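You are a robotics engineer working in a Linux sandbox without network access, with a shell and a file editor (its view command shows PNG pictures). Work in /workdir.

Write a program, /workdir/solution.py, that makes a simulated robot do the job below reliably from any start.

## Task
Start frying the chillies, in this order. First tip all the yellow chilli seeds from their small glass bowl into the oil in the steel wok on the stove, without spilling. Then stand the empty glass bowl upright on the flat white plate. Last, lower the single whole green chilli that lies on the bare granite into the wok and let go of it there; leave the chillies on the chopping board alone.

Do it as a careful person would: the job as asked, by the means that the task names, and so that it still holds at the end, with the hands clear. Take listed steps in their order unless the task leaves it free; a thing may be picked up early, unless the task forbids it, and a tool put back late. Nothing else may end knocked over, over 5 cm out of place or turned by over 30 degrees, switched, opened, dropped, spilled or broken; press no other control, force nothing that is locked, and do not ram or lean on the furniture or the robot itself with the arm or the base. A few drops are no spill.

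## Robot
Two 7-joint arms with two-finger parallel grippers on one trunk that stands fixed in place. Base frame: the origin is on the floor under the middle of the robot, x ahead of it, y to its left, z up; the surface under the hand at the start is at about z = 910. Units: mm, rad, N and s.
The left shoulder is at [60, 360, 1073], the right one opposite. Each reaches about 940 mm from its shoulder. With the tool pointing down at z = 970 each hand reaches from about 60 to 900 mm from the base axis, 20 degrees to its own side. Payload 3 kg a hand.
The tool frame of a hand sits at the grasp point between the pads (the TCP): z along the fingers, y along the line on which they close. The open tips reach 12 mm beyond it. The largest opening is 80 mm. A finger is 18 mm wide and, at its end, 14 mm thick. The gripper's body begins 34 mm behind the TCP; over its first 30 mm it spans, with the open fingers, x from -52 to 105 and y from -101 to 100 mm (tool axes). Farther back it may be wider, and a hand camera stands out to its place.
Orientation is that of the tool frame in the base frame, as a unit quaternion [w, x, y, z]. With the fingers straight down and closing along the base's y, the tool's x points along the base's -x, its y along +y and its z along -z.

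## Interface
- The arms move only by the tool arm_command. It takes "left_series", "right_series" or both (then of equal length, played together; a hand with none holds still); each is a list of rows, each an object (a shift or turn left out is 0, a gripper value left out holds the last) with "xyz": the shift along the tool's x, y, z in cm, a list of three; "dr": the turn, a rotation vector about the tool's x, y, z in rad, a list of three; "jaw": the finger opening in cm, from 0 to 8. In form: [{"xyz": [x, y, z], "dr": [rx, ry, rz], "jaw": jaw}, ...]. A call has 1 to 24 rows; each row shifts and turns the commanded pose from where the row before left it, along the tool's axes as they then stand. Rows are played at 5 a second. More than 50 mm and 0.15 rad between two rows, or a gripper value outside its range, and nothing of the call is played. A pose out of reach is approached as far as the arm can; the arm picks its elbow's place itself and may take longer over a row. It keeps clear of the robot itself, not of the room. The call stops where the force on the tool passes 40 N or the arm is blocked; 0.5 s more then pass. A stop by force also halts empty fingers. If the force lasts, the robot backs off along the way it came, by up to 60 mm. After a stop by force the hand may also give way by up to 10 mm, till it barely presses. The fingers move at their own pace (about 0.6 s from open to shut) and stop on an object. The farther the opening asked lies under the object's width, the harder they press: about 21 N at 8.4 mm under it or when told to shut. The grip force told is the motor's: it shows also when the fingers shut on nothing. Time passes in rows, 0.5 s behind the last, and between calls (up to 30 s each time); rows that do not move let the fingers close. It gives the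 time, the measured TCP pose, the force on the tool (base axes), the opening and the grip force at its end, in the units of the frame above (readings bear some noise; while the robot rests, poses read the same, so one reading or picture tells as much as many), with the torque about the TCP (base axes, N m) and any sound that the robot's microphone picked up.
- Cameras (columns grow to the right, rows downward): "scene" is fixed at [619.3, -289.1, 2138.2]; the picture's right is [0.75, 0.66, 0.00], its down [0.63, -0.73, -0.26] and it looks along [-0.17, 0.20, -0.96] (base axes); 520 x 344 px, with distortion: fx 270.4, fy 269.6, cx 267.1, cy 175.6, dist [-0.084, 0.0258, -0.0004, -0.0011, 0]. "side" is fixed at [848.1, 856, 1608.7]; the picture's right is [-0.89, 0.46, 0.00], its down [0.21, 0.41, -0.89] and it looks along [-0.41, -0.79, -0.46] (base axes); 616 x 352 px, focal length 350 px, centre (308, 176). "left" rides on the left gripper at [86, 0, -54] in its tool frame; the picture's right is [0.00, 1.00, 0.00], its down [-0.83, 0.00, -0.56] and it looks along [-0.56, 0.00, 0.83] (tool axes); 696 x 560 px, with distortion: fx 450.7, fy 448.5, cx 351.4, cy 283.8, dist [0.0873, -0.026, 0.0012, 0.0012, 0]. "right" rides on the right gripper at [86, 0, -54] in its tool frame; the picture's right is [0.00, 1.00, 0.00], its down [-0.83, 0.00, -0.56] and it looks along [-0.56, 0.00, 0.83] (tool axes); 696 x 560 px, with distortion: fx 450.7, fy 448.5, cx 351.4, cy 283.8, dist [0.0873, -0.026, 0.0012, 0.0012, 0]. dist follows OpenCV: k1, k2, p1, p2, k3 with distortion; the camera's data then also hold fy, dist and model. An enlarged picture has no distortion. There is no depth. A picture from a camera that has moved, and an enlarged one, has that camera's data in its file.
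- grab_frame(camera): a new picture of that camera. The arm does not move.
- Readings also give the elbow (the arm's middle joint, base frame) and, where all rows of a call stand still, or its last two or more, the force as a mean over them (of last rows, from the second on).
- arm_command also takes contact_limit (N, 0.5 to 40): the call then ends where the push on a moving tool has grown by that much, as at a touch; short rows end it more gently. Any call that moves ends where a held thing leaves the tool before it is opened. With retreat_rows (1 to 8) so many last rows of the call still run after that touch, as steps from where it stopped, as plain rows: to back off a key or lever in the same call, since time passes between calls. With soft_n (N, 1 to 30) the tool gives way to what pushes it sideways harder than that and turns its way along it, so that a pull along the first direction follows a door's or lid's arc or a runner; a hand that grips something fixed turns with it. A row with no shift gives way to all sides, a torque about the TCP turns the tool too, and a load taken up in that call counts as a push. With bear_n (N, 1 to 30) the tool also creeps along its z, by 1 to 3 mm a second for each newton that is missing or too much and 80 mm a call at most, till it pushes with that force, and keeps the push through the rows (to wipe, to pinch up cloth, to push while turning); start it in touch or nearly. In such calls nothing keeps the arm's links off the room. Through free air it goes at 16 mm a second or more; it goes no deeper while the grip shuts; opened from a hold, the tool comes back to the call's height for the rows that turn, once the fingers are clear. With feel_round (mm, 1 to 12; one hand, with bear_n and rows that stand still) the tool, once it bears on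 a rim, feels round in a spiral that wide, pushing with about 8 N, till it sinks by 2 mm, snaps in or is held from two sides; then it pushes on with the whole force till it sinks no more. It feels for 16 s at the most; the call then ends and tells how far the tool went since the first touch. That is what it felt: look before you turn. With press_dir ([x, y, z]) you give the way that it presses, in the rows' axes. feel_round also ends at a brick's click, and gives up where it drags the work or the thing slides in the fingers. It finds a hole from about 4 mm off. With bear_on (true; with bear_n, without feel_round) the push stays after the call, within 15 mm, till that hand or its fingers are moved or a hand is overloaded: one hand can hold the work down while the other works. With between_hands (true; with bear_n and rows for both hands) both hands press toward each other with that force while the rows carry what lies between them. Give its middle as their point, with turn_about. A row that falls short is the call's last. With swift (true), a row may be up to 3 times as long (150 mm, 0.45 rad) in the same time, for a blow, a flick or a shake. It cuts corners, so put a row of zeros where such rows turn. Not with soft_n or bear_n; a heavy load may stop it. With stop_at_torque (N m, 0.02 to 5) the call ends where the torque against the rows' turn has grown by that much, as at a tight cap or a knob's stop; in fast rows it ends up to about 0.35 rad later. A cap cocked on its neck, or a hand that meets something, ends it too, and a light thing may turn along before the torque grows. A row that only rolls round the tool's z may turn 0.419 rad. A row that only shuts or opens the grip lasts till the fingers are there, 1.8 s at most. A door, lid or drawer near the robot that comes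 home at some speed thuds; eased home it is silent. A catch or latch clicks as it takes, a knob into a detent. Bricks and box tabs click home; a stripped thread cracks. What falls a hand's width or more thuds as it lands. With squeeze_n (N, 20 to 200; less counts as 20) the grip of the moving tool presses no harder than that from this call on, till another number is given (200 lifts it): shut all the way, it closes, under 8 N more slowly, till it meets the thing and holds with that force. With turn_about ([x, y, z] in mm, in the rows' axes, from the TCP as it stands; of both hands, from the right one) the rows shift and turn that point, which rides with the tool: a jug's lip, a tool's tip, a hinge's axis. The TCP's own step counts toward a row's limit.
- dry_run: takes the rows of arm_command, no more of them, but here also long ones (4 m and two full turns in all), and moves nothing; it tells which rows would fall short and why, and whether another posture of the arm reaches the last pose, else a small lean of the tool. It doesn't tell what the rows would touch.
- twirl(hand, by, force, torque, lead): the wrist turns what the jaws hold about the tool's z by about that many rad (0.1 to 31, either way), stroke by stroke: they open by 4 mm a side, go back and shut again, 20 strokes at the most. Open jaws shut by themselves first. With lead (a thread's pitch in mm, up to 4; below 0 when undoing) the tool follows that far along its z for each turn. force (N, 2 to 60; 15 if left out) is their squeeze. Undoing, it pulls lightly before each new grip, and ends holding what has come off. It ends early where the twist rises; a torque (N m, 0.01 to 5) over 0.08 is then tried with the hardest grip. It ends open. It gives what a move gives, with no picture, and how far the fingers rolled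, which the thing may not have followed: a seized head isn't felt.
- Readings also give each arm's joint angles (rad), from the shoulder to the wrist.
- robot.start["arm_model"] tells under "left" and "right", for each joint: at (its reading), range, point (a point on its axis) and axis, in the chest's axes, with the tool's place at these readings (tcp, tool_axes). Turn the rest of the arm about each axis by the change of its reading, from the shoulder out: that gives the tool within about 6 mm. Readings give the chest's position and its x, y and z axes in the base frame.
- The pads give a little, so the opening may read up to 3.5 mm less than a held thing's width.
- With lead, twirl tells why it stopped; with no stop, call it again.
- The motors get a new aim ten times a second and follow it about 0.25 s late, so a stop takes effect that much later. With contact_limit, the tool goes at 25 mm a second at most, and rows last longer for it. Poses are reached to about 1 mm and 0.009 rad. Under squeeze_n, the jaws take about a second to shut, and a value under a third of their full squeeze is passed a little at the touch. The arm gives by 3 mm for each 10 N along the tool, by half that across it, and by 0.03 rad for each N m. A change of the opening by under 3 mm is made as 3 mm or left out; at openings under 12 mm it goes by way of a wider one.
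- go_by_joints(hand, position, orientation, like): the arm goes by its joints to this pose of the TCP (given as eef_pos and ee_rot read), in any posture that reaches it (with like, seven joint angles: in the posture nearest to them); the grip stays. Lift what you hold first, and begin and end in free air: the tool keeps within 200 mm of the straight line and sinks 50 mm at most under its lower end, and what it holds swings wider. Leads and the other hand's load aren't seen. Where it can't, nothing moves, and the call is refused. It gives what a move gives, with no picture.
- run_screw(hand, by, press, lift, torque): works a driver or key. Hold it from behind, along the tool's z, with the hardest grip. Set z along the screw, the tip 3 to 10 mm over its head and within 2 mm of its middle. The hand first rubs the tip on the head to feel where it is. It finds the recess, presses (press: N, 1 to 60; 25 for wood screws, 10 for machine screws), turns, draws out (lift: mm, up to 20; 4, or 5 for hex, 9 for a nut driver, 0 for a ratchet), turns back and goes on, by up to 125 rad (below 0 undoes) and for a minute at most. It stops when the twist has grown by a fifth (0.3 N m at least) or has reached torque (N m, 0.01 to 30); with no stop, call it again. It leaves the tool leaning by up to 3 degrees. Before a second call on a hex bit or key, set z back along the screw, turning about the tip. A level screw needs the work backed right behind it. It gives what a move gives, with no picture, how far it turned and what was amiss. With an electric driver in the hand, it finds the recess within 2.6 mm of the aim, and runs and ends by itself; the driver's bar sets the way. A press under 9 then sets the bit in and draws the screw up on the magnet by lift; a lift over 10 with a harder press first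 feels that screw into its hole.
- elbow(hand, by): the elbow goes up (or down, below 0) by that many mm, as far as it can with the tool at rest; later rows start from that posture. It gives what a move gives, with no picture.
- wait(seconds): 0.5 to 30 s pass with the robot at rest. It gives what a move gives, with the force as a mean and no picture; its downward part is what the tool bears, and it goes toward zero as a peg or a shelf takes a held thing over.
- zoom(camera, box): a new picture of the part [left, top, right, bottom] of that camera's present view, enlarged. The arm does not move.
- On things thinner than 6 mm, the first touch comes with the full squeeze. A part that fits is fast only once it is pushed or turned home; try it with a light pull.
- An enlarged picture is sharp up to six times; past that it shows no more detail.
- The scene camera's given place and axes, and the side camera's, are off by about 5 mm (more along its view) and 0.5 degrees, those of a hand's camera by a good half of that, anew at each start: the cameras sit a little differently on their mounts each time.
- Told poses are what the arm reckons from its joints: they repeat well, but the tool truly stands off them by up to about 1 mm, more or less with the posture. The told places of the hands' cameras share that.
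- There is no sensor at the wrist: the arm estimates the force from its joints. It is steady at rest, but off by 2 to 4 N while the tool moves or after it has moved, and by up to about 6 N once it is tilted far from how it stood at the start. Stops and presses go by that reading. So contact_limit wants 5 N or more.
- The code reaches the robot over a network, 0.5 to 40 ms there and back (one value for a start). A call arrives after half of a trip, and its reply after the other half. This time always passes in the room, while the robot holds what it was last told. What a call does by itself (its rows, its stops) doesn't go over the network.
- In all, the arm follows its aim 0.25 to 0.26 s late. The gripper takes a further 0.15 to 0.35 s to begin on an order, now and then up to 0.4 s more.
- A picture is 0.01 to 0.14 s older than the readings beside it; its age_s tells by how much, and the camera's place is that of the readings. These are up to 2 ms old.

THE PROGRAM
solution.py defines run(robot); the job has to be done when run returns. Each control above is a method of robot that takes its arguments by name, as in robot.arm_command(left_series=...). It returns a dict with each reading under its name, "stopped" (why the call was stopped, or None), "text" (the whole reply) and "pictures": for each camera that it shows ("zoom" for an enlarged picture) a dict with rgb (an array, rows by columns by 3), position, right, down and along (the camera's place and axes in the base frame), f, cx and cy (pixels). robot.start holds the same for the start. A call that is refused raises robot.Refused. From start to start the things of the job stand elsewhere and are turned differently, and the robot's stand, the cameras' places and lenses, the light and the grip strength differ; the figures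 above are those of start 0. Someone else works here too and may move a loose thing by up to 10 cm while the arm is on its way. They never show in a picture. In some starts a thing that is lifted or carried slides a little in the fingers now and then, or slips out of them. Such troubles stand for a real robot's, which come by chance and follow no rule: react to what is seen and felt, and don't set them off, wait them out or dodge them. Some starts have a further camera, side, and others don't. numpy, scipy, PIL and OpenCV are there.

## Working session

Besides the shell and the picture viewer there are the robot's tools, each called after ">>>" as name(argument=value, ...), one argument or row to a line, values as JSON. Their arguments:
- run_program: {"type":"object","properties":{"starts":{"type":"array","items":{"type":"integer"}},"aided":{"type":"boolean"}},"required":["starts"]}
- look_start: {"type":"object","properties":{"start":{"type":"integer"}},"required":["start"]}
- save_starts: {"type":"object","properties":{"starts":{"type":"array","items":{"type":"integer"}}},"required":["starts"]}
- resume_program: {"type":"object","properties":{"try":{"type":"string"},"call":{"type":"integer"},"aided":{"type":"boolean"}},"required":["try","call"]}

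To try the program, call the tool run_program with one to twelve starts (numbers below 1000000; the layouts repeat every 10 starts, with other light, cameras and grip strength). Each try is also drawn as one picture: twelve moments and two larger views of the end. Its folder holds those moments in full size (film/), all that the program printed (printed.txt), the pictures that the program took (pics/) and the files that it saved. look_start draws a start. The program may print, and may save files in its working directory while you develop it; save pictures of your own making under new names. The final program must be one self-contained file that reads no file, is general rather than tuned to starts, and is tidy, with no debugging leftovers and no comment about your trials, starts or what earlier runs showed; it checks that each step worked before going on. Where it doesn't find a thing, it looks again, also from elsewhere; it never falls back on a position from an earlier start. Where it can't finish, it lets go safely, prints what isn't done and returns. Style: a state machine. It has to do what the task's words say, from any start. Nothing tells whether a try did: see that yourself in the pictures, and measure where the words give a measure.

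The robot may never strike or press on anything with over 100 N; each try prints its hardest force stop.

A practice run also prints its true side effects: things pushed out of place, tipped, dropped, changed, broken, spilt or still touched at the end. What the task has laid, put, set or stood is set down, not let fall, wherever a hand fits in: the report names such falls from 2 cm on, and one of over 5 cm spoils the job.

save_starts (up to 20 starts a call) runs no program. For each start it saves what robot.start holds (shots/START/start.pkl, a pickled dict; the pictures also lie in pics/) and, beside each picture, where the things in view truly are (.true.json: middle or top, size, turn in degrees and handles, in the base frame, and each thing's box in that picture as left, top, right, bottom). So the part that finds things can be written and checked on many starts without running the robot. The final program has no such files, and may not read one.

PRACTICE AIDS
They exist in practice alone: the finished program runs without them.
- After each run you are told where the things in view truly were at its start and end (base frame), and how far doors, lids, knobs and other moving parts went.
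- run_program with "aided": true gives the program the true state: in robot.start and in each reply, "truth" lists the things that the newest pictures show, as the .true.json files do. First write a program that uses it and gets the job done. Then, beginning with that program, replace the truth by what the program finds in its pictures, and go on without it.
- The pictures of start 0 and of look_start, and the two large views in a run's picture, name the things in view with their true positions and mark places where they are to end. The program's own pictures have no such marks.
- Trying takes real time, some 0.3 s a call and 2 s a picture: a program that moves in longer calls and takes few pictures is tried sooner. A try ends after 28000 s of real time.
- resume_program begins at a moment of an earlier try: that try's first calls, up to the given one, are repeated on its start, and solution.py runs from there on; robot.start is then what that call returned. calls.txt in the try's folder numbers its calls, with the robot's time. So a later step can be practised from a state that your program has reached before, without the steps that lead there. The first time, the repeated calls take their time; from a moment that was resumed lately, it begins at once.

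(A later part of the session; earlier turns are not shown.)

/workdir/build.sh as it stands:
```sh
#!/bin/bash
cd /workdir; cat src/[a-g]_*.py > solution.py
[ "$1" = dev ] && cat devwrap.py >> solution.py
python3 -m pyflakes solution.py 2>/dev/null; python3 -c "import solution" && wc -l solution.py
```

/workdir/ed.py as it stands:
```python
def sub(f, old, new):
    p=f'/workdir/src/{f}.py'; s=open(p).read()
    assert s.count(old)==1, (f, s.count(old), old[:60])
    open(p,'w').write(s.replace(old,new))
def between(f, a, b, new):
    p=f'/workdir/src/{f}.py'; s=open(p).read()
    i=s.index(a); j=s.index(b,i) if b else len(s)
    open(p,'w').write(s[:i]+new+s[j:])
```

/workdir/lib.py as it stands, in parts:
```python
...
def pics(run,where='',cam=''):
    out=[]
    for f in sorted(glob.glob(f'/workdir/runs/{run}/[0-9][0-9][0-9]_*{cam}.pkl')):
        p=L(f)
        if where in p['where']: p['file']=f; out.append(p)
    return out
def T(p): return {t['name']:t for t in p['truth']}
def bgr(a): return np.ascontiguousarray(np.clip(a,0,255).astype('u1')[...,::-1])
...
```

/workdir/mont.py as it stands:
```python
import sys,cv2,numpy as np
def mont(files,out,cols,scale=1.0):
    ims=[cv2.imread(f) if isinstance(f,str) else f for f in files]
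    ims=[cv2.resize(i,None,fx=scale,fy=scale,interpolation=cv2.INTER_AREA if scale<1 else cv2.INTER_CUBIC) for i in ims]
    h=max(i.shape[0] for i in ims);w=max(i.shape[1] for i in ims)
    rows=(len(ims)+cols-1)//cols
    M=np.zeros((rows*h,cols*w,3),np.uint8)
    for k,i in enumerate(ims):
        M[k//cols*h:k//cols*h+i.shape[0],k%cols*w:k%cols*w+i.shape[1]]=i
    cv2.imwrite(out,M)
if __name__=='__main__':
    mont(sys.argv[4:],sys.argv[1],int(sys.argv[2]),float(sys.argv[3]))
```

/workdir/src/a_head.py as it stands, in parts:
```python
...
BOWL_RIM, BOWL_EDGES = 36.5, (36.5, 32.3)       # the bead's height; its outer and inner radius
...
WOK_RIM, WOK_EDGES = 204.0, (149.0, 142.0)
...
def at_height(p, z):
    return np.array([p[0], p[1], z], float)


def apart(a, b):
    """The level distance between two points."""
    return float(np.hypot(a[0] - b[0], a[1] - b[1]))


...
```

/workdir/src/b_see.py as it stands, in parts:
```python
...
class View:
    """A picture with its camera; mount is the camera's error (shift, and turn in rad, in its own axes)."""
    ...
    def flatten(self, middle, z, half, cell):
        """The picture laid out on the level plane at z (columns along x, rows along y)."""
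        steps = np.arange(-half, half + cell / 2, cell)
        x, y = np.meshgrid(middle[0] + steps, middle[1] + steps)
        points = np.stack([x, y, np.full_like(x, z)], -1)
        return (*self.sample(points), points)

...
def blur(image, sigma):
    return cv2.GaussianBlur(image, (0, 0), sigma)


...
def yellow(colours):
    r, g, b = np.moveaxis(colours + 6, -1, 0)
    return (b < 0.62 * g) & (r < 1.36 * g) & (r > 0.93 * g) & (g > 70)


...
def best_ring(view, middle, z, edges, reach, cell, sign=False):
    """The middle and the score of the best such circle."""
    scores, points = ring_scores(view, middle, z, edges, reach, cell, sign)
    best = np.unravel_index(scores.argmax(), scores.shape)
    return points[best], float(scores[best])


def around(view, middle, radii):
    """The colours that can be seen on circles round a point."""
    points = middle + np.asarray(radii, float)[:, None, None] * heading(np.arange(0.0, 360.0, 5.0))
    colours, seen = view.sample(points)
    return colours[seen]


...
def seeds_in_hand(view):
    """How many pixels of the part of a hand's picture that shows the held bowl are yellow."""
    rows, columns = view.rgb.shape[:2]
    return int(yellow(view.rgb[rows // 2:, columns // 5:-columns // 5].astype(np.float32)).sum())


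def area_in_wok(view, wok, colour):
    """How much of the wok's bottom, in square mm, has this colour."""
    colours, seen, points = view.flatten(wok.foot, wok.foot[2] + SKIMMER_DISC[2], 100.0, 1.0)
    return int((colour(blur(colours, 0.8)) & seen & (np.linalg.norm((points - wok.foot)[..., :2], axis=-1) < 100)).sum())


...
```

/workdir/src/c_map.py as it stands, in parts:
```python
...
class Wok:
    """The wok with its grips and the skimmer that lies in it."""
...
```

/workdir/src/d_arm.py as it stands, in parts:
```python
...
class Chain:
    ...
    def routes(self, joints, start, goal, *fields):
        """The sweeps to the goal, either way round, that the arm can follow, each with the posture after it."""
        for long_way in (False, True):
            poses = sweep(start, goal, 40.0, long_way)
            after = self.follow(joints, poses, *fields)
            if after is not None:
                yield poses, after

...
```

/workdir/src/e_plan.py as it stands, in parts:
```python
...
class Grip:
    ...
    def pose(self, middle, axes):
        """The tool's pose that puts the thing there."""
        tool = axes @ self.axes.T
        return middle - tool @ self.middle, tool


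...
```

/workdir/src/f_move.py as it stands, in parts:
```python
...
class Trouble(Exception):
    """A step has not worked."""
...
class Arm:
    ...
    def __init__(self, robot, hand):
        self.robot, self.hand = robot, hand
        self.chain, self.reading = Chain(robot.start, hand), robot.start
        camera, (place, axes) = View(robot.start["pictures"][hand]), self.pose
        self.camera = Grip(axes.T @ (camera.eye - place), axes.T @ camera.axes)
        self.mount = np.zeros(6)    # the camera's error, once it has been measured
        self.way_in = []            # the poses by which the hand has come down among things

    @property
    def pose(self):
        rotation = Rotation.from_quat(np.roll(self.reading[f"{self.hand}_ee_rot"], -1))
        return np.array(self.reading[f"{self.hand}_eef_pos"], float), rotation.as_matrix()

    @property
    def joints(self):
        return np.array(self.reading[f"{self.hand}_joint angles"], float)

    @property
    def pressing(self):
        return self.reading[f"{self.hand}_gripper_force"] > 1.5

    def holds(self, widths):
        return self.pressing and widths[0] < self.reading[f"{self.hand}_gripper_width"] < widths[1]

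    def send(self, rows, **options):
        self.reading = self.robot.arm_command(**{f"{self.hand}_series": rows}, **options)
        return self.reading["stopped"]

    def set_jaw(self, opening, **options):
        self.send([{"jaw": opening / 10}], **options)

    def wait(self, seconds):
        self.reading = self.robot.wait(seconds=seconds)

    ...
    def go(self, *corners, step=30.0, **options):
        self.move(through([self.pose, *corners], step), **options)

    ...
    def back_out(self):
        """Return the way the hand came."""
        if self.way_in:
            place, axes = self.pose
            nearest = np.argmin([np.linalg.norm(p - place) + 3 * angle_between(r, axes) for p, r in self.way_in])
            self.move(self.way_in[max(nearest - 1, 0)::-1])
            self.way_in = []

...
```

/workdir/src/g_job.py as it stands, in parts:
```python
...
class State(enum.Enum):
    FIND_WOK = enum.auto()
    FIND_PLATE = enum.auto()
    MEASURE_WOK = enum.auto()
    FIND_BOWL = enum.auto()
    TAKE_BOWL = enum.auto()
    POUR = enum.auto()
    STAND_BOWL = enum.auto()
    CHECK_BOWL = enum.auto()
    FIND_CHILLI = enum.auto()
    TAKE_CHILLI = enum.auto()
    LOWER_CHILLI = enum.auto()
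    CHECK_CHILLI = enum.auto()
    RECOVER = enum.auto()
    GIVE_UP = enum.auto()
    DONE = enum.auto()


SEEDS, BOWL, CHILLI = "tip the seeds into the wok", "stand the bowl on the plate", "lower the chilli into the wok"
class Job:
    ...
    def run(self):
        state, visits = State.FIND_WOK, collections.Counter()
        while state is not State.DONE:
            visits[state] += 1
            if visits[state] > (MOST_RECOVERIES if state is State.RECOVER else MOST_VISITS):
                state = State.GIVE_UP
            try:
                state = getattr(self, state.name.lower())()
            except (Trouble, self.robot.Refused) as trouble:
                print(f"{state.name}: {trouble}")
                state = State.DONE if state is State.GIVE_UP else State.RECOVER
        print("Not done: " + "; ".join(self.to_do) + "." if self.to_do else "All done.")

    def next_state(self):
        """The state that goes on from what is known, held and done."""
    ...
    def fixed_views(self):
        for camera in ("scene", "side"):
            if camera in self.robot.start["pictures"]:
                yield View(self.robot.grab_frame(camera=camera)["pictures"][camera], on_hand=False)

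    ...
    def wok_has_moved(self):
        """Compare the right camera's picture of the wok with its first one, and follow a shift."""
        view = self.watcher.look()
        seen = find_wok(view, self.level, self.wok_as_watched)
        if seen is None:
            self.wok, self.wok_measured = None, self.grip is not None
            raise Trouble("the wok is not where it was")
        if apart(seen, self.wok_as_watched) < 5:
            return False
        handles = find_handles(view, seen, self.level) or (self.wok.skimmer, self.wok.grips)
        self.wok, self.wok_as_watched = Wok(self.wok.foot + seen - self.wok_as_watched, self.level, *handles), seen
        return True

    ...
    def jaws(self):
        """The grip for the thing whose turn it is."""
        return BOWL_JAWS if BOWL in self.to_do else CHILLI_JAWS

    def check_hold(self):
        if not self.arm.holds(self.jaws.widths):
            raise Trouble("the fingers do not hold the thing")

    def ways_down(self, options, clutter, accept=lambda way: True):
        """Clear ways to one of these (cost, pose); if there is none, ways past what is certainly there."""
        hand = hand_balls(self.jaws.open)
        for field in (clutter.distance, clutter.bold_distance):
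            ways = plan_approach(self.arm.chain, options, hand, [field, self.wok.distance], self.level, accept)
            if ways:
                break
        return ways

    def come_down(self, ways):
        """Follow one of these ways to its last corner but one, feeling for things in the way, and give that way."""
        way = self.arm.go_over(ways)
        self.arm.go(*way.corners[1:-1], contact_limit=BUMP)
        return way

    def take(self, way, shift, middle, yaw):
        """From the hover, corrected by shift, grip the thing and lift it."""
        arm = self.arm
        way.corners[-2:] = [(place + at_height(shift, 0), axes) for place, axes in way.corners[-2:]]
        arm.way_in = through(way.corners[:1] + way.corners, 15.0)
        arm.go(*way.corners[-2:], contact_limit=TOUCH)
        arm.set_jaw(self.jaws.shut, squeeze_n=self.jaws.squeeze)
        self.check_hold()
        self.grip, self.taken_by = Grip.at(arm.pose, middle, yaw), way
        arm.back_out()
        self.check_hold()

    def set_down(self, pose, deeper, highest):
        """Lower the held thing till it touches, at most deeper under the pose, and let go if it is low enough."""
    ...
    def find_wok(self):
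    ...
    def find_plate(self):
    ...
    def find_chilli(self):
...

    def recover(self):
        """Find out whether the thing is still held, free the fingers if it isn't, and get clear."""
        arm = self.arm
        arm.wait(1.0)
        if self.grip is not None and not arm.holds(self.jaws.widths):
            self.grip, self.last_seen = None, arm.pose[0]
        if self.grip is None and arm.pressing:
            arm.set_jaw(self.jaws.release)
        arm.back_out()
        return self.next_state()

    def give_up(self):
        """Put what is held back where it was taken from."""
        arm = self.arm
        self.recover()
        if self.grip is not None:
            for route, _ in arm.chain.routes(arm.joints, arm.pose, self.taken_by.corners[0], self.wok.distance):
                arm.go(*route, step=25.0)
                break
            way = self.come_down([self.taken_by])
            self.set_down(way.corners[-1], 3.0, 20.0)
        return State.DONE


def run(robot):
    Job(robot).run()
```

```bash
cd /workdir && python3 - <<'E'
from ed import *
between('f_move','    @property\n    def pressing','    def send','''    @property
    def width(self):
        return self.reading[f"{self.hand}_gripper_width"]

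    @property
    def holding(self):
        return self.reading[f"{self.hand}_gripper_force"] > 1.5 and self.width > 5

''')
between('g_job','    def check_hold','    def ways_down','''    @property
    def held_well(self):
        return self.arm.holding and self.jaws.widths[0] < self.arm.width < self.jaws.widths[1]

    def check_hold(self):
        if not self.held_well:
            raise Trouble("the fingers have no good hold")

''')
sub('g_job','''        self.check_hold()
        if arm.pose[0][2] > pose[0][2] + highest:
            raise Trouble("the hand was held up on its way down")
''','''        if not arm.holding or arm.pose[0][2] > pose[0][2] + highest:
            raise Trouble("the thing was not brought all the way down")
''')
between('g_job','    def recover','def run(robot)','''    def recover(self):
        """Find out whether the thing is still held, open the fingers if it isn't, and get clear."""
        arm = self.arm
        arm.wait(1.0)
        if self.grip is not None and not arm.holding:
            print("The thing has been dropped" + (", and seeds may have been spilt." if SEEDS in self.to_do else "."))
            self.grip, self.last_seen = None, arm.pose[0]
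        if self.grip is None:
            arm.set_jaw(self.jaws.release)
        arm.back_out()
        return self.next_state() if self.grip is None or self.held_well else State.PUT_BACK

    def put_back(self):
        """Set what is held down where it was taken from; the bowl is kept level on the way."""
        arm = self.arm
        for route, _ in arm.chain.routes(arm.joints, arm.pose, self.taken_by.corners[0], self.wok.distance):
            arm.go(*route, step=25.0)
            break
        self.set_down(self.come_down([self.taken_by]).corners[-1], 3.0, 25.0)
        return self.next_state()

    def give_up(self):
        self.recover()
        if self.grip is not None:
            self.put_back()
        return State.DONE


''')
sub('g_job','    GIVE_UP = enum','    PUT_BACK = enum.auto()\n    GIVE_UP = enum')
sub('g_job','except (Trouble, self.robot.Refused) as trouble:','except (Trouble, self.robot.Refused, ValueError, cv2.error) as trouble:')
sub('g_job','''        if seen is None:
            self.wok, self.wok_measured''','''        if seen is None:
            sightings = (find_wok(other, self.level, self.wok.foot) for other in self.fixed_views())
            if any(middle is not None and apart(middle, self.wok.foot) < 25 for middle in sightings):
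                return False
            self.wok, self.wok_measured''')
E
./build.sh dev
cat > t5.py <<'E'
from lib import *
S=collections.defaultdict(list)
for run in sorted(os.listdir('runs')):
    if run[:3] not in('010','014','015'): continue
    for p in pics(run):
        w=p['where']; t=T(p); v=View(p,on_hand=p['file'][-8:-4] in('left','ight'))
        if 'survey' in w: continue
        if ('wok_has_moved' in w or 'measure_wok' in w or w.startswith('find_wok/look_from')) and 'steel kadai' in t:
            c=np.array(t['steel kadai']['centre']); m,s=best_ring(v,c,1114,WOK_EDGES[:1],130,4.,True); i=around(v,m,[60,90,120]); k=w.split('/')[0]
            S[k+' wok score(>.4)'].append(s); S[k+' wok sat(<.3)'].append(np.median(np.ptp(i,axis=1)/(i.max(1)+12)))
        if w=='take_bowl/look':
            c=np.array(t['chilli seed bowl']['centre']); m,_=best_ring(v,c,946.5,BOWL_EDGES,20,1.2); m,s=best_ring(v,m,946.5,BOWL_EDGES,3,.4); S['hover bowl(>.38)'].append(s); S['hover bowl err'].append(apart(m,c))
        if 'check_bowl' in w:
            c=np.array(t['chilli seed bowl']['centre']); m,_=best_ring(v,c,952,BOWL_EDGES,45,1.2); S['bowl on plate(>.38)'].append(best_ring(v,m,952,BOWL_EDGES,3,.4)[1])
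        if w=='pour/look' and 'left' in p['file']: n=seeds_in_hand(v); S['seeds '+('full' if n>1500 else 'empty(<350)')].append(n)
        if w=='stand_bowl/look':
            c=np.array(t['serving plate']['centre']); m=find_plate(v,910,c); S['aside plate err(<15)'].append(99 if m is None else apart(m,c))
            f=around(v,at_height(c,929),[55,68,80,90]); d,b=np.percentile(f.min(1),[15,85]); S['aside plate dull(>80)'].append(d); S['aside even(>.45)'].append(d/b)
        if w=='take_chilli/look':
            c=np.array(t['chilli']['centre']); m=find_chilli(v,910,c,False); S['hover chilli err'].append(99 if m is None else apart(m.middle,c))
        if w.startswith('check_chilli') or (w=='pour/look' and 'right' in p['file']):
            wok=Wok(np.array(t['steel kadai']['centre']),910.,219.,91.)
            if w[0]=='c': S['green in wok(>250)'].append(area_in_wok(v,wok,green))
            else: S['yellow in wok(>100)'].append(area_in_wok(v,wok,yellow)); S['green before'].append(area_in_wok(v,wok,green))
for k,a in S.items(): print(k,len(a),np.percentile(a,[0,10,50,90,100]))
E
python3 t5.py
```

```text
1423 solution.py
find_wok wok score(>.4) 44 [0.57 0.74 0.83 0.88 0.88]
find_wok wok sat(<.3) 44 [0.03 0.04 0.1  0.15 0.18]
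measure_wok wok score(>.4) 22 [0.68 0.72 0.78 0.81 0.83]
measure_wok wok sat(<.3) 22 [0.05 0.06 0.1  0.16 0.18]
hover bowl(>.38) 24 [0.62 0.73 0.84 0.9  0.94]
hover bowl err 24 [0.28 1.72 2.95 6.23 6.6 ]
pour wok score(>.4) 22 [0.48 0.59 0.73 0.78 0.81]
pour wok sat(<.3) 22 [0.05 0.05 0.13 0.16 0.19]
seeds full 22 [ 1886.   3749.6  8823.5 10559.7 10765. ]
seeds empty(<350) 22 [  0.    0.    0.   25.4 205. ]
yellow in wok(>100) 22 [ 149.   213.5  934.  1235.  1450. ]
green before 22 [0. 0. 0. 0. 0.]
aside plate err(<15) 22 [1.41 1.5  3.8  6.06 8.  ]
aside plate dull(>80) 22 [132.45 136.6  155.5  174.78 190.  ]
aside even(>.45) 22 [0.75 0.76 0.83 0.87 0.92]
bowl on plate(>.38) 22 [0.48 0.49 0.56 0.68 0.69]
hover chilli err 22 [ 1.03  2.95  5.81 89.93 99.  ]
lower_chilli wok score(>.4) 22 [0.52 0.61 0.73 0.78 0.79]
lower_chilli wok sat(<.3) 22 [0.05 0.06 0.12 0.16 0.2 ]
green in wok(>250) 22 [1436.  1492.1 1909.5 2743.1 2911. ]
```

```bash
cd /workdir && cat > t6.py <<'E'
from lib import *
rows=[]
for run in sorted(os.listdir('runs')):
    if run[:3] not in('009','010','015'): continue
    P=pics(run,'find_bowl'); o=[]
    for p in P[:3]:
        t=T(p)
        if 'chilli seed bowl' not in t: continue
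        v=View(p,on_hand='left' in p['file']); c=np.array(t['chilli seed bowl']['centre'])
        col,seen,pts=v.flatten(c,924,50,2.); a=4*(blur((yellow(col)&seen).astype('f4'),3.)>0.35).sum(); o.append(int(a))
    col=v.flatten(c,924,50,.5)[0]; core=np.median(col[85:115,85:115].reshape(-1,3),0)+6
    pl=[p for p in pics(run,'pour/look','left')]; held=seeds_in_hand(View(pl[0]))
    rows.append((min(o),run,o,held,(core/core[1]).round(2),core[1],col,pl[0]['rgb']))
rows.sort(key=lambda r:r[0])
for r in rows[:8]+rows[-2:]: print(*r[1:6])
print(np.array([r[4] for r in rows]).min(0),np.array([r[4] for r in rows]).max(0))
cv2.imwrite('v/a.png',np.vstack([np.hstack([bgr(r[6]) for r in rows[:7]]),np.hstack([cv2.resize(bgr(r[7][260:,170:530]),(201,168)) for r in rows[:7]])]))
E
python3 t6.py
```

```text
015_start25 [0, 432, 0] 10578 [1.24 1.   0.89] 157.0
010_start15 [732, 760, 856] 1911 [1.06 1.   0.62] 147.0
015_start27 [804, 1904, 1792] 8989 [1.2  1.   0.55] 156.0
010_start13 [1388, 1624, 1588] 9358 [1.1  1.   0.56] 161.0
009_start7 [1536, 1980, 2176] 12687 [1.19 1.   0.51] 167.0
010_start17 [1688, 1536, 1756] 6832 [1.12 1.   0.57] 144.0
015_start30 [1940, 1564, 1904] 7988 [1.11 1.   0.57] 161.0
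009_start3 [1876, 1680, 1764] 9759 [1.12 1.   0.56] 182.0
009_start2 [2100, 2260, 2544] 13328 [1.18 1.   0.51] 160.0
015_start28 [2424, 2268, 2680] 9687 [1.17 1.   0.52] 164.0
[1.06 1.   0.51] [1.24 1.   0.89]
```

View /workdir/v/a.png

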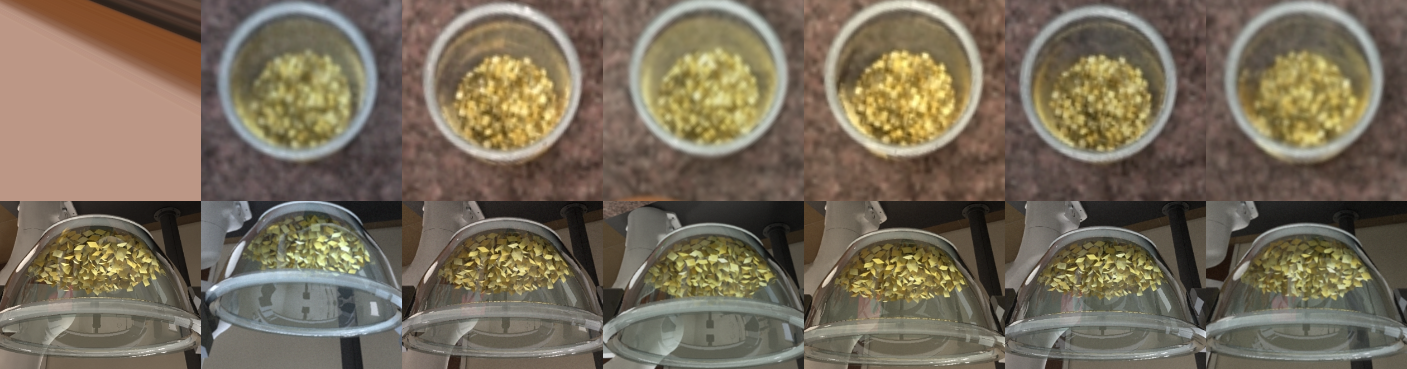

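```bash
cd /workdir && wc -l src/*.py && cat src/a_head.py src/b_see.py
```

```text
  123 src/a_head.py
  243 src/b_see.py
  179 src/c_map.py
  166 src/d_arm.py
  150 src/e_plan.py
  133 src/f_move.py
  393 src/g_job.py
 1387 total
"""Start frying the chillies: seeds into the wok, bowl onto the plate, green chilli into the wok.

The left arm does the work; the right one stands aside and watches the wok. Things are found in
pictures, their surroundings are mapped by stereo, and each move is checked for reach and
clearance before it is made. Lengths are in mm and angles in degrees, unless said otherwise.
"""
import collections
import enum
import itertools
from dataclasses import dataclass

import cv2
import numpy as np
from scipy import ndimage
from scipy.optimize import least_squares
from scipy.spatial.transform import Rotation

UP = np.array([0.0, 0.0, 1.0])
NOMINAL_LEVEL = 910.0            # the counter's height, until it has been measured
WORK_MIDDLE, WORK_HALF = np.array([550.0, 50.0]), 660.0    # the square in which things are sought
AHEAD_OF_TRUNK = 200.0           # the least x of a thing or a viewpoint

# Shapes. Heights count from the counter.
BOWL_RIM, BOWL_EDGES = 36.5, (36.5, 32.3)       # the bead's height; its outer and inner radius
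PLATE_RIM, PLATE_FLOOR, PLATE_RADIUS = 19.0, 5.5, 99.0
CHILLI_LENGTH, CHILLI_RADIUS = 123.0, 9.0
WOK_RIM, WOK_EDGES = 204.0, (149.0, 142.0)
WOK_PROFILE = ([0, 55, 80, 95, 111, 122, 132, 140, 150], [113, 113, 119, 129, 147, 165, 185, 206, 206])
WOK_GRIP_BAR = (183.0, 215.0)                   # how far out and how high the bars of its two grips lie
WOK_GRIP_BOX = ((140, -56, 185), (197, 56, 223))    # the space that a grip takes: out, across, up
SKIMMER_FOOT, SKIMMER_TIP = (15.0, 134.0), (250.0, 278.0)   # its handle's ends: out from the middle, up
SKIMMER_DISC = (-23.0, 49.0, 123.0)             # middle along the handle, radius, height

# Moves.
CARRY, CARRY_REACH = 330.0, 540.0   # things are carried at this height, this near to the shoulder
HOVER = 45.0                        # the last look is taken this far over a grip
LEAST_ROOM, AMPLE_ROOM = 4.0, 25.0  # round the hand, at the counter
POUR_ROOM, RELEASE_ROOM = 16.0, 7.0  # round the hand, at the wok
SAFE_TILT, POUR_TILT = 25.0, 117.0  # the bowl's tilt until it is over the wok, and at the end
BOWL_DEPTH = 5.0                    # the TCP's depth under the bowl's bead
TOUCH, BUMP = 6.0, 10.0             # N
EASY_POSTURE = (0.0, 0.0, 0.0, 1.8, 0.0, 1.35, 0.0)     # rad
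MOST_STRAIN = 12.0                  # of a posture for looking
HIGHEST_RELEASE = 45.0              # of the chilli's middle over the wok's bottom
PARK = np.array([300.0, -480.0, 1400.0])    # where the right hand waits
MOST_VISITS, MOST_RECOVERIES = 5, 12   # to any one state, and in all

# Grips: the openings before, while and after holding, the squeeze (N), and the openings that a good grip reads.
# The chilli bruises, so the jaws are never sent shut on it.
Jaws = collections.namedtuple("Jaws", "open shut release squeeze widths")
BOWL_JAWS = Jaws(80.0, 0.0, 80.0, 25.0, (64.0, 76.0))
CHILLI_JAWS = Jaws(50.0, 7.0, 34.0, 20.0, (7.5, 24.0))

# Viewpoints.
WOK_EYES = ((-170, 0, 340), (-120, -120, 380))  # of the right camera, from the wok
WATCH_POST = np.array([-230.0, -290.0, 360.0])  # of the right camera, from the wok
NEAREST_EYE = 280.0                             # from the shoulder
SEARCH_PLACES = ((500, 200), (750, 100), (450, 480), (400, -50), (700, 400))
PLATE_EYES = ((0, 0, 0), (90, 0, 0), (0, -90, 0), (0, 90, 0))   # from the plate
SURVEY_HEIGHT = 420.0
SURVEY = ((180, 220, -10), (110, 190, -50), (50, 140, -100), (0, 0, -130), (-50, 140, -160), (-110, 190, -130))


# ---------------------------------------------------------------- geometry

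def unit(v):
    return v / np.linalg.norm(v, axis=-1, keepdims=True)


def heading(angle):
    """The level unit vector at this angle from the base's x axis."""
    a = np.radians(angle)
    return np.stack([np.cos(a), np.sin(a), np.zeros_like(a)], -1)


def bearing(v):
    return float(np.degrees(np.arctan2(v[1], v[0])))


def wrap(angle, period=360.0):
    return (angle + period / 2) % period - period / 2


def turn(axis, angle):
    return Rotation.from_rotvec(unit(np.asarray(axis, float)) * np.radians(angle)).as_matrix()


def angle_between(a, b):
    return float(np.degrees(Rotation.from_matrix(a.T @ b).magnitude()))


def at_height(p, z):
    return np.array([p[0], p[1], z], float)


def apart(a, b):
    """The level distance between two points."""
    return float(np.hypot(a[0] - b[0], a[1] - b[1]))


def agreed(places):
    """The place on which at least three sightings agree, or None."""
    places = [place for place in places if place is not None]
    groups = [[other for other in places if apart(place, other) < 5] for place in places]
    best = max(groups, key=len, default=[])
    return np.median(best, axis=0) if len(best) >= 3 else None


def cylinder(top, radius, margin):
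    """A test for points that lie under a level disc, or up to margin over it."""
    return lambda points: (np.linalg.norm(points[..., :2] - top[:2], axis=-1) < radius) \
        & (points[..., 2] < top[2] + margin)


def tool_axes(yaw, lean=0.0):
    """Fingers down, camera looking toward yaw; with lean > 0 the hand leans to the camera's side."""
    return turn(UP, yaw) @ turn([0, 1, 0], -lean) @ np.diag([-1.0, 1.0, -1.0])


def yaw_of(axes):
    return bearing(axes[:, 1]) - 90


# ---------------------------------------------------------------- pictures

class View:
    """A picture with its camera; mount is the camera's error (shift, and turn in rad, in its own axes)."""

    def __init__(self, picture, on_hand=True, mount=np.zeros(6)):
        self.picture, self.rgb = picture, np.ascontiguousarray(picture["rgb"])
        self.on_hand = on_hand
        axes = Rotation.from_matrix(np.c_[picture["right"], picture["down"], picture["along"]]).as_matrix()
        self.eye = np.asarray(picture["position"], float) + axes @ mount[:3]
        self.axes = axes @ Rotation.from_rotvec(mount[3:]).as_matrix()
        self.lens = np.array([[picture["f"], 0, picture["cx"]],
                              [0, picture.get("fy", picture["f"]), picture["cy"]], [0, 0, 1]], float)
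        self.dist = np.array(picture.get("dist", np.zeros(5)), float)

    def project(self, points):
        local = (np.asarray(points, float) - self.eye) @ self.axes
        depth = np.maximum(local[..., 2], 1e-3)
        x, y = np.clip(local[..., 0] / depth, -2, 2), np.clip(local[..., 1] / depth, -2, 2)
        k1, k2, p1, p2, k3 = self.dist
        r2 = np.minimum(x * x + y * y, 2.0)
        gain = 1 + r2 * (k1 + r2 * (k2 + r2 * k3))
        u = x * gain + 2 * p1 * x * y + p2 * (r2 + 2 * x * x)
        v = y * gain + p1 * (r2 + 2 * y * y) + 2 * p2 * x * y
        return np.stack([u * self.lens[0, 0] + self.lens[0, 2], v * self.lens[1, 1] + self.lens[1, 2]], -1)

    def cast(self, pixels, z):
        """Where the rays of these pixels meet the level plane at z."""
        flat = cv2.undistortPoints(np.asarray(pixels, float).reshape(-1, 1, 2), self.lens, self.dist)[:, 0]
        rays = np.c_[flat, np.ones(len(flat))] @ self.axes.T
        return self.eye + rays * ((z - self.eye[2]) / rays[:, 2])[:, None]

    def sample(self, points):
        """Colours at a grid of points, and which of them are in the picture and not behind a finger."""
        u, v = np.moveaxis(self.project(points).astype(np.float32), -1, 0)
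        rows, columns = self.rgb.shape[:2]
        seen = (u > 1) & (u < columns - 2) & (v > 1) & (v < rows - 2)
        if self.on_hand:
            f, cx, cy = self.lens[0, 0], self.lens[0, 2], self.lens[1, 2]
            seen &= (v < cy + 0.25 * f) | (np.abs(u - cx) < 0.32 * f)
        colours = cv2.remap(self.rgb, u, v, cv2.INTER_LINEAR, borderMode=cv2.BORDER_REPLICATE)
        return colours.astype(np.float32), seen

    def flatten(self, middle, z, half, cell):
        """The picture laid out on the level plane at z (columns along x, rows along y)."""
        steps = np.arange(-half, half + cell / 2, cell)
        x, y = np.meshgrid(middle[0] + steps, middle[1] + steps)
        points = np.stack([x, y, np.full_like(x, z)], -1)
        return (*self.sample(points), points)

    def pixel_size(self, point):
        return np.linalg.norm(point - self.eye) / self.lens[0, 0]


def blur(image, sigma):
    return cv2.GaussianBlur(image, (0, 0), sigma)


def shade(colours):
    """Brightness on a scale on which the exposure makes little difference."""
    return np.log(colours.mean(-1) + 12)


def grow(mask, cells):
    size = 2 * int(round(cells)) + 1
    return cv2.dilate(mask.astype(np.uint8), cv2.getStructuringElement(cv2.MORPH_ELLIPSE, (size, size))) > 0


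def yellow(colours):
    r, g, b = np.moveaxis(colours + 6, -1, 0)
    return (b < 0.62 * g) & (r < 1.36 * g) & (r > 0.93 * g) & (g > 70)


def green(colours):
    r, g, b = np.moveaxis(colours + 6, -1, 0)
    return (g > 1.1 * r) & (g > 1.22 * b) & (g > 32)


def ring_scores(view, middle, z, edges, reach, cell, sign=False):
    """For each place within reach of middle, how much of these circles shows as an edge there (up to 1).

    With sign, only clear edges that are brighter on their inside count; without, even the faint ones of glass.
    """
    pad = int(max(edges) / cell) + 3
    colours, seen, points = view.flatten(middle, z, reach + pad * cell, cell)
    smooth = blur(shade(colours), max(0.8, 0.6 * view.pixel_size(at_height(middle, z)) / cell))
    gx, gy = cv2.Sobel(smooth, -1, 1, 0) / 8, cv2.Sobel(smooth, -1, 0, 1) / 8
    weight = seen / np.sqrt(gx * gx + gy * gy + (0.025 if sign else 0.008) ** 2)
    gx, gy = gx * weight, gy * weight
    x, y = np.meshgrid(*[np.arange(-pad, pad + 1.0)] * 2)
    ring = sum(np.exp(-2 * (np.hypot(x, y) - r / cell) ** 2) for r in edges)
    ring, angle = ring / ring.sum(), np.arctan2(y, x)
    if sign:
        parts = [(gx, -np.cos(angle)), (gy, -np.sin(angle))]
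    else:
        parts = [(gx * gx - gy * gy, np.cos(2 * angle)), (2 * gx * gy, np.sin(2 * angle))]
    scores = sum(cv2.filter2D(image.astype(np.float32), -1, (ring * wave).astype(np.float32))
                 for image, wave in parts)
    return scores[pad:-pad, pad:-pad], points[pad:-pad, pad:-pad]


def best_ring(view, middle, z, edges, reach, cell, sign=False):
    """The middle and the score of the best such circle."""
    scores, points = ring_scores(view, middle, z, edges, reach, cell, sign)
    best = np.unravel_index(scores.argmax(), scores.shape)
    return points[best], float(scores[best])


def around(view, middle, radii):
    """The colours that can be seen on circles round a point."""
    points = middle + np.asarray(radii, float)[:, None, None] * heading(np.arange(0.0, 360.0, 5.0))
    colours, seen = view.sample(points)
    return colours[seen]


def find_wok(view, level, near=None):
    """The middle of the wok's rim, or None."""
    middle, reach = (WORK_MIDDLE, WORK_HALF) if near is None else (near, 130.0)
    z = level + WOK_RIM
    middle, score = best_ring(view, middle, z, WOK_EDGES[:1], reach, 4.0, sign=True)
    inside = around(view, middle, [60, 90, 120])
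    if score < 0.4 or len(inside) < 100 or np.median(np.ptp(inside, axis=1) / (inside.max(1) + 12)) > 0.3:
        return None
    return best_ring(view, middle, z, WOK_EDGES[:1], 6.0, 1.0, sign=True)[0]


def bar_contrast(view, line, across):
    """For each degree round the wok, how much brighter a line of points is than what lies on both its sides."""
    (bar, a), (left, b), (right, c) = (view.sample(line + side * across) for side in (0, -1, 1))
    step = np.clip(shade(bar) - np.maximum(shade(left), shade(right)), -0.6, 0.6)
    return ndimage.gaussian_filter1d((step * (a & b & c)).mean(1), 2.0, mode="wrap")


def find_handles(view, wok, level):
    """The directions from the wok's middle to the skimmer's handle and to one of the two grips, or None."""
    foot, angles = at_height(wok, level), np.arange(360.0)
    out, across = heading(angles)[:, None], heading(angles + 90)[:, None]
    steps = np.arange(165.0, 240.0, 5.0)[:, None]
    skimmer = bar_contrast(view, foot + steps * out + np.interp(steps, *zip(SKIMMER_FOOT, SKIMMER_TIP)) * UP, 22 * across)
    steps = np.arange(-36.0, 37.0, 4.0)[:, None]
    grips = bar_contrast(view, foot + (WOK_GRIP_BAR[0] - steps ** 2 / 400) * out + steps * across + WOK_GRIP_BAR[1] * UP,
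                         18 * out)
    grips = (grips + np.roll(grips, 180)) / 2
    if min(skimmer.max(), grips.max()) < 0.12:
        return None
    return angles[skimmer.argmax()], angles[grips.argmax()]


def find_plate(view, level, near=None):
    """The middle of the flat white plate, or None. Near a known place, a shaded part of the plate will do."""
    middle, reach, least, even = (WORK_MIDDLE, WORK_HALF, 0.45, 0.65) if near is None else (near, 130.0, 0.22, 0.45)
    z = level + PLATE_RIM
    scores, points = ring_scores(view, middle, z, [PLATE_RADIUS], reach, 4.0, sign=True)
    peaks = (scores == ndimage.maximum_filter(scores, 21)) & (scores > least) & (points[..., 0] > AHEAD_OF_TRUNK)
    for middle in points[peaks][np.argsort(-scores[peaks])]:
        face, outside = around(view, middle, [55, 68, 80, 90]), around(view, middle, [112, 120])
        if len(face) < 260 * least or len(outside) < 110 * least:
            continue
        dull, bright = np.percentile(face.min(1), [15, 85])
        if dull > max(80, 1.15 * np.median(outside.min(1)), even * bright):
            return best_ring(view, middle, z, [PLATE_RADIUS], 6.0, 1.0, sign=True)[0]
    return None


def find_seeds(view, level, near=None):
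    """The middles of the yellow patches that could be the heap of seeds, likeliest first."""
    middle, half = (WORK_MIDDLE, WORK_HALF) if near is None else (near, 160.0)
    colours, seen, points = view.flatten(middle, level + 14, half, 2.0)
    share = blur((yellow(colours) & seen).astype(np.float32), 3.0)
    labels, count = ndimage.label(share > 0.35)
    found = []
    for label in range(1, count + 1):
        patch = points[labels == label]
        area, spread = 4.0 * len(patch), np.ptp(patch[:, :2], axis=0)
        if area > 500 and spread.max() < 85:
            found.append((abs(np.log(area / 2000)) + np.log(spread.max() / spread.min()), patch.mean(0)))
    return [middle for _, middle in sorted(found, key=lambda item: item[0])]


def find_bowl(view, floor, near, reach):
    """The middle of the rim of the bowl that stands upright on floor, or None."""
    z = floor + BOWL_RIM
    middle, _ = best_ring(view, near, z, BOWL_EDGES, reach, 1.2)
    middle, score = best_ring(view, middle, z, BOWL_EDGES, 3.0, 0.4)
    return middle if score > 0.38 else None


def seeds_in_hand(view):
    """How many pixels of the part of a hand's picture that shows the held bowl are yellow."""
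    rows, columns = view.rgb.shape[:2]
    return int(yellow(view.rgb[rows // 2:, columns // 5:-columns // 5].astype(np.float32)).sum())


def area_in_wok(view, wok, colour):
    """How much of the wok's bottom, in square mm, has this colour."""
    colours, seen, points = view.flatten(wok.foot, wok.foot[2] + SKIMMER_DISC[2], 100.0, 1.0)
    return int((colour(blur(colours, 0.8)) & seen & (np.linalg.norm((points - wok.foot)[..., :2], axis=-1) < 100)).sum())


@dataclass
class Chilli:
    middle: np.ndarray      # where it is to be gripped
    direction: float        # from the thick end toward the tip
    ends: tuple             # how far it reaches from there along that direction, back and forth

    def covers(self, points):
        """Which points lie in the chilli or close round it."""
        along, across, up = np.moveaxis((points - self.middle) @ turn(UP, self.direction), -1, 0)
        return (along > self.ends[0] - 15) & (along < self.ends[1] + 15) & (np.abs(across) < 28) & (up < 28)

    def shows_in(self, view):
        line = self.middle + np.linspace(-25, 25, 26)[:, None] * heading(self.direction)
        colours, seen = view.sample(line + np.array([-4.0, 0.0, 4.0])[:, None, None] * heading(self.direction + 90))
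        return (green(colours) & seen).mean() > 0.5


def find_chilli(view, floor, near=None, on_granite=True):
    """The whole green chilli that lies by itself, or None."""
    middle, half = (WORK_MIDDLE, WORK_HALF) if near is None else (near, 200.0)
    colours, seen, points = view.flatten(middle, floor + CHILLI_RADIUS, half, 1.5)
    mask = green(blur(colours, 0.8)) & seen
    labels, count = ndimage.label(~grow(~grow(mask, 2), 2))
    found = []
    for label in np.flatnonzero(np.bincount(labels.ravel())[1:] > 200) + 1:
        patch = labels == label
        body = points[patch]
        middle = body.mean(0)
        axis = np.linalg.svd(body - middle, full_matrices=False)[2][0]
        along = (body - middle) @ axis
        length = np.ptp(along)
        width = 1.5 ** 2 * len(body) / length
        if not (0.65 < length / CHILLI_LENGTH < 1.25 and 6 < width < 26 and seen[grow(patch, 3)].all()):
            continue
        ground = colours[grow(patch, 22) & ~grow(patch, 6) & seen]
        if on_granite and (green(ground).mean() > 0.1 or np.percentile(ground.min(1), 25) > 150):
            continue
        if np.mean(along ** 3) < 0:
            axis, along = -axis, -along
        core = body[np.abs(along) < 20]
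        found.append((abs(length - CHILLI_LENGTH), Chilli(core.mean(0), bearing(axis), (along.min(), along.max()))))
    return min(found, key=lambda item: item[0])[1] if found else None
```

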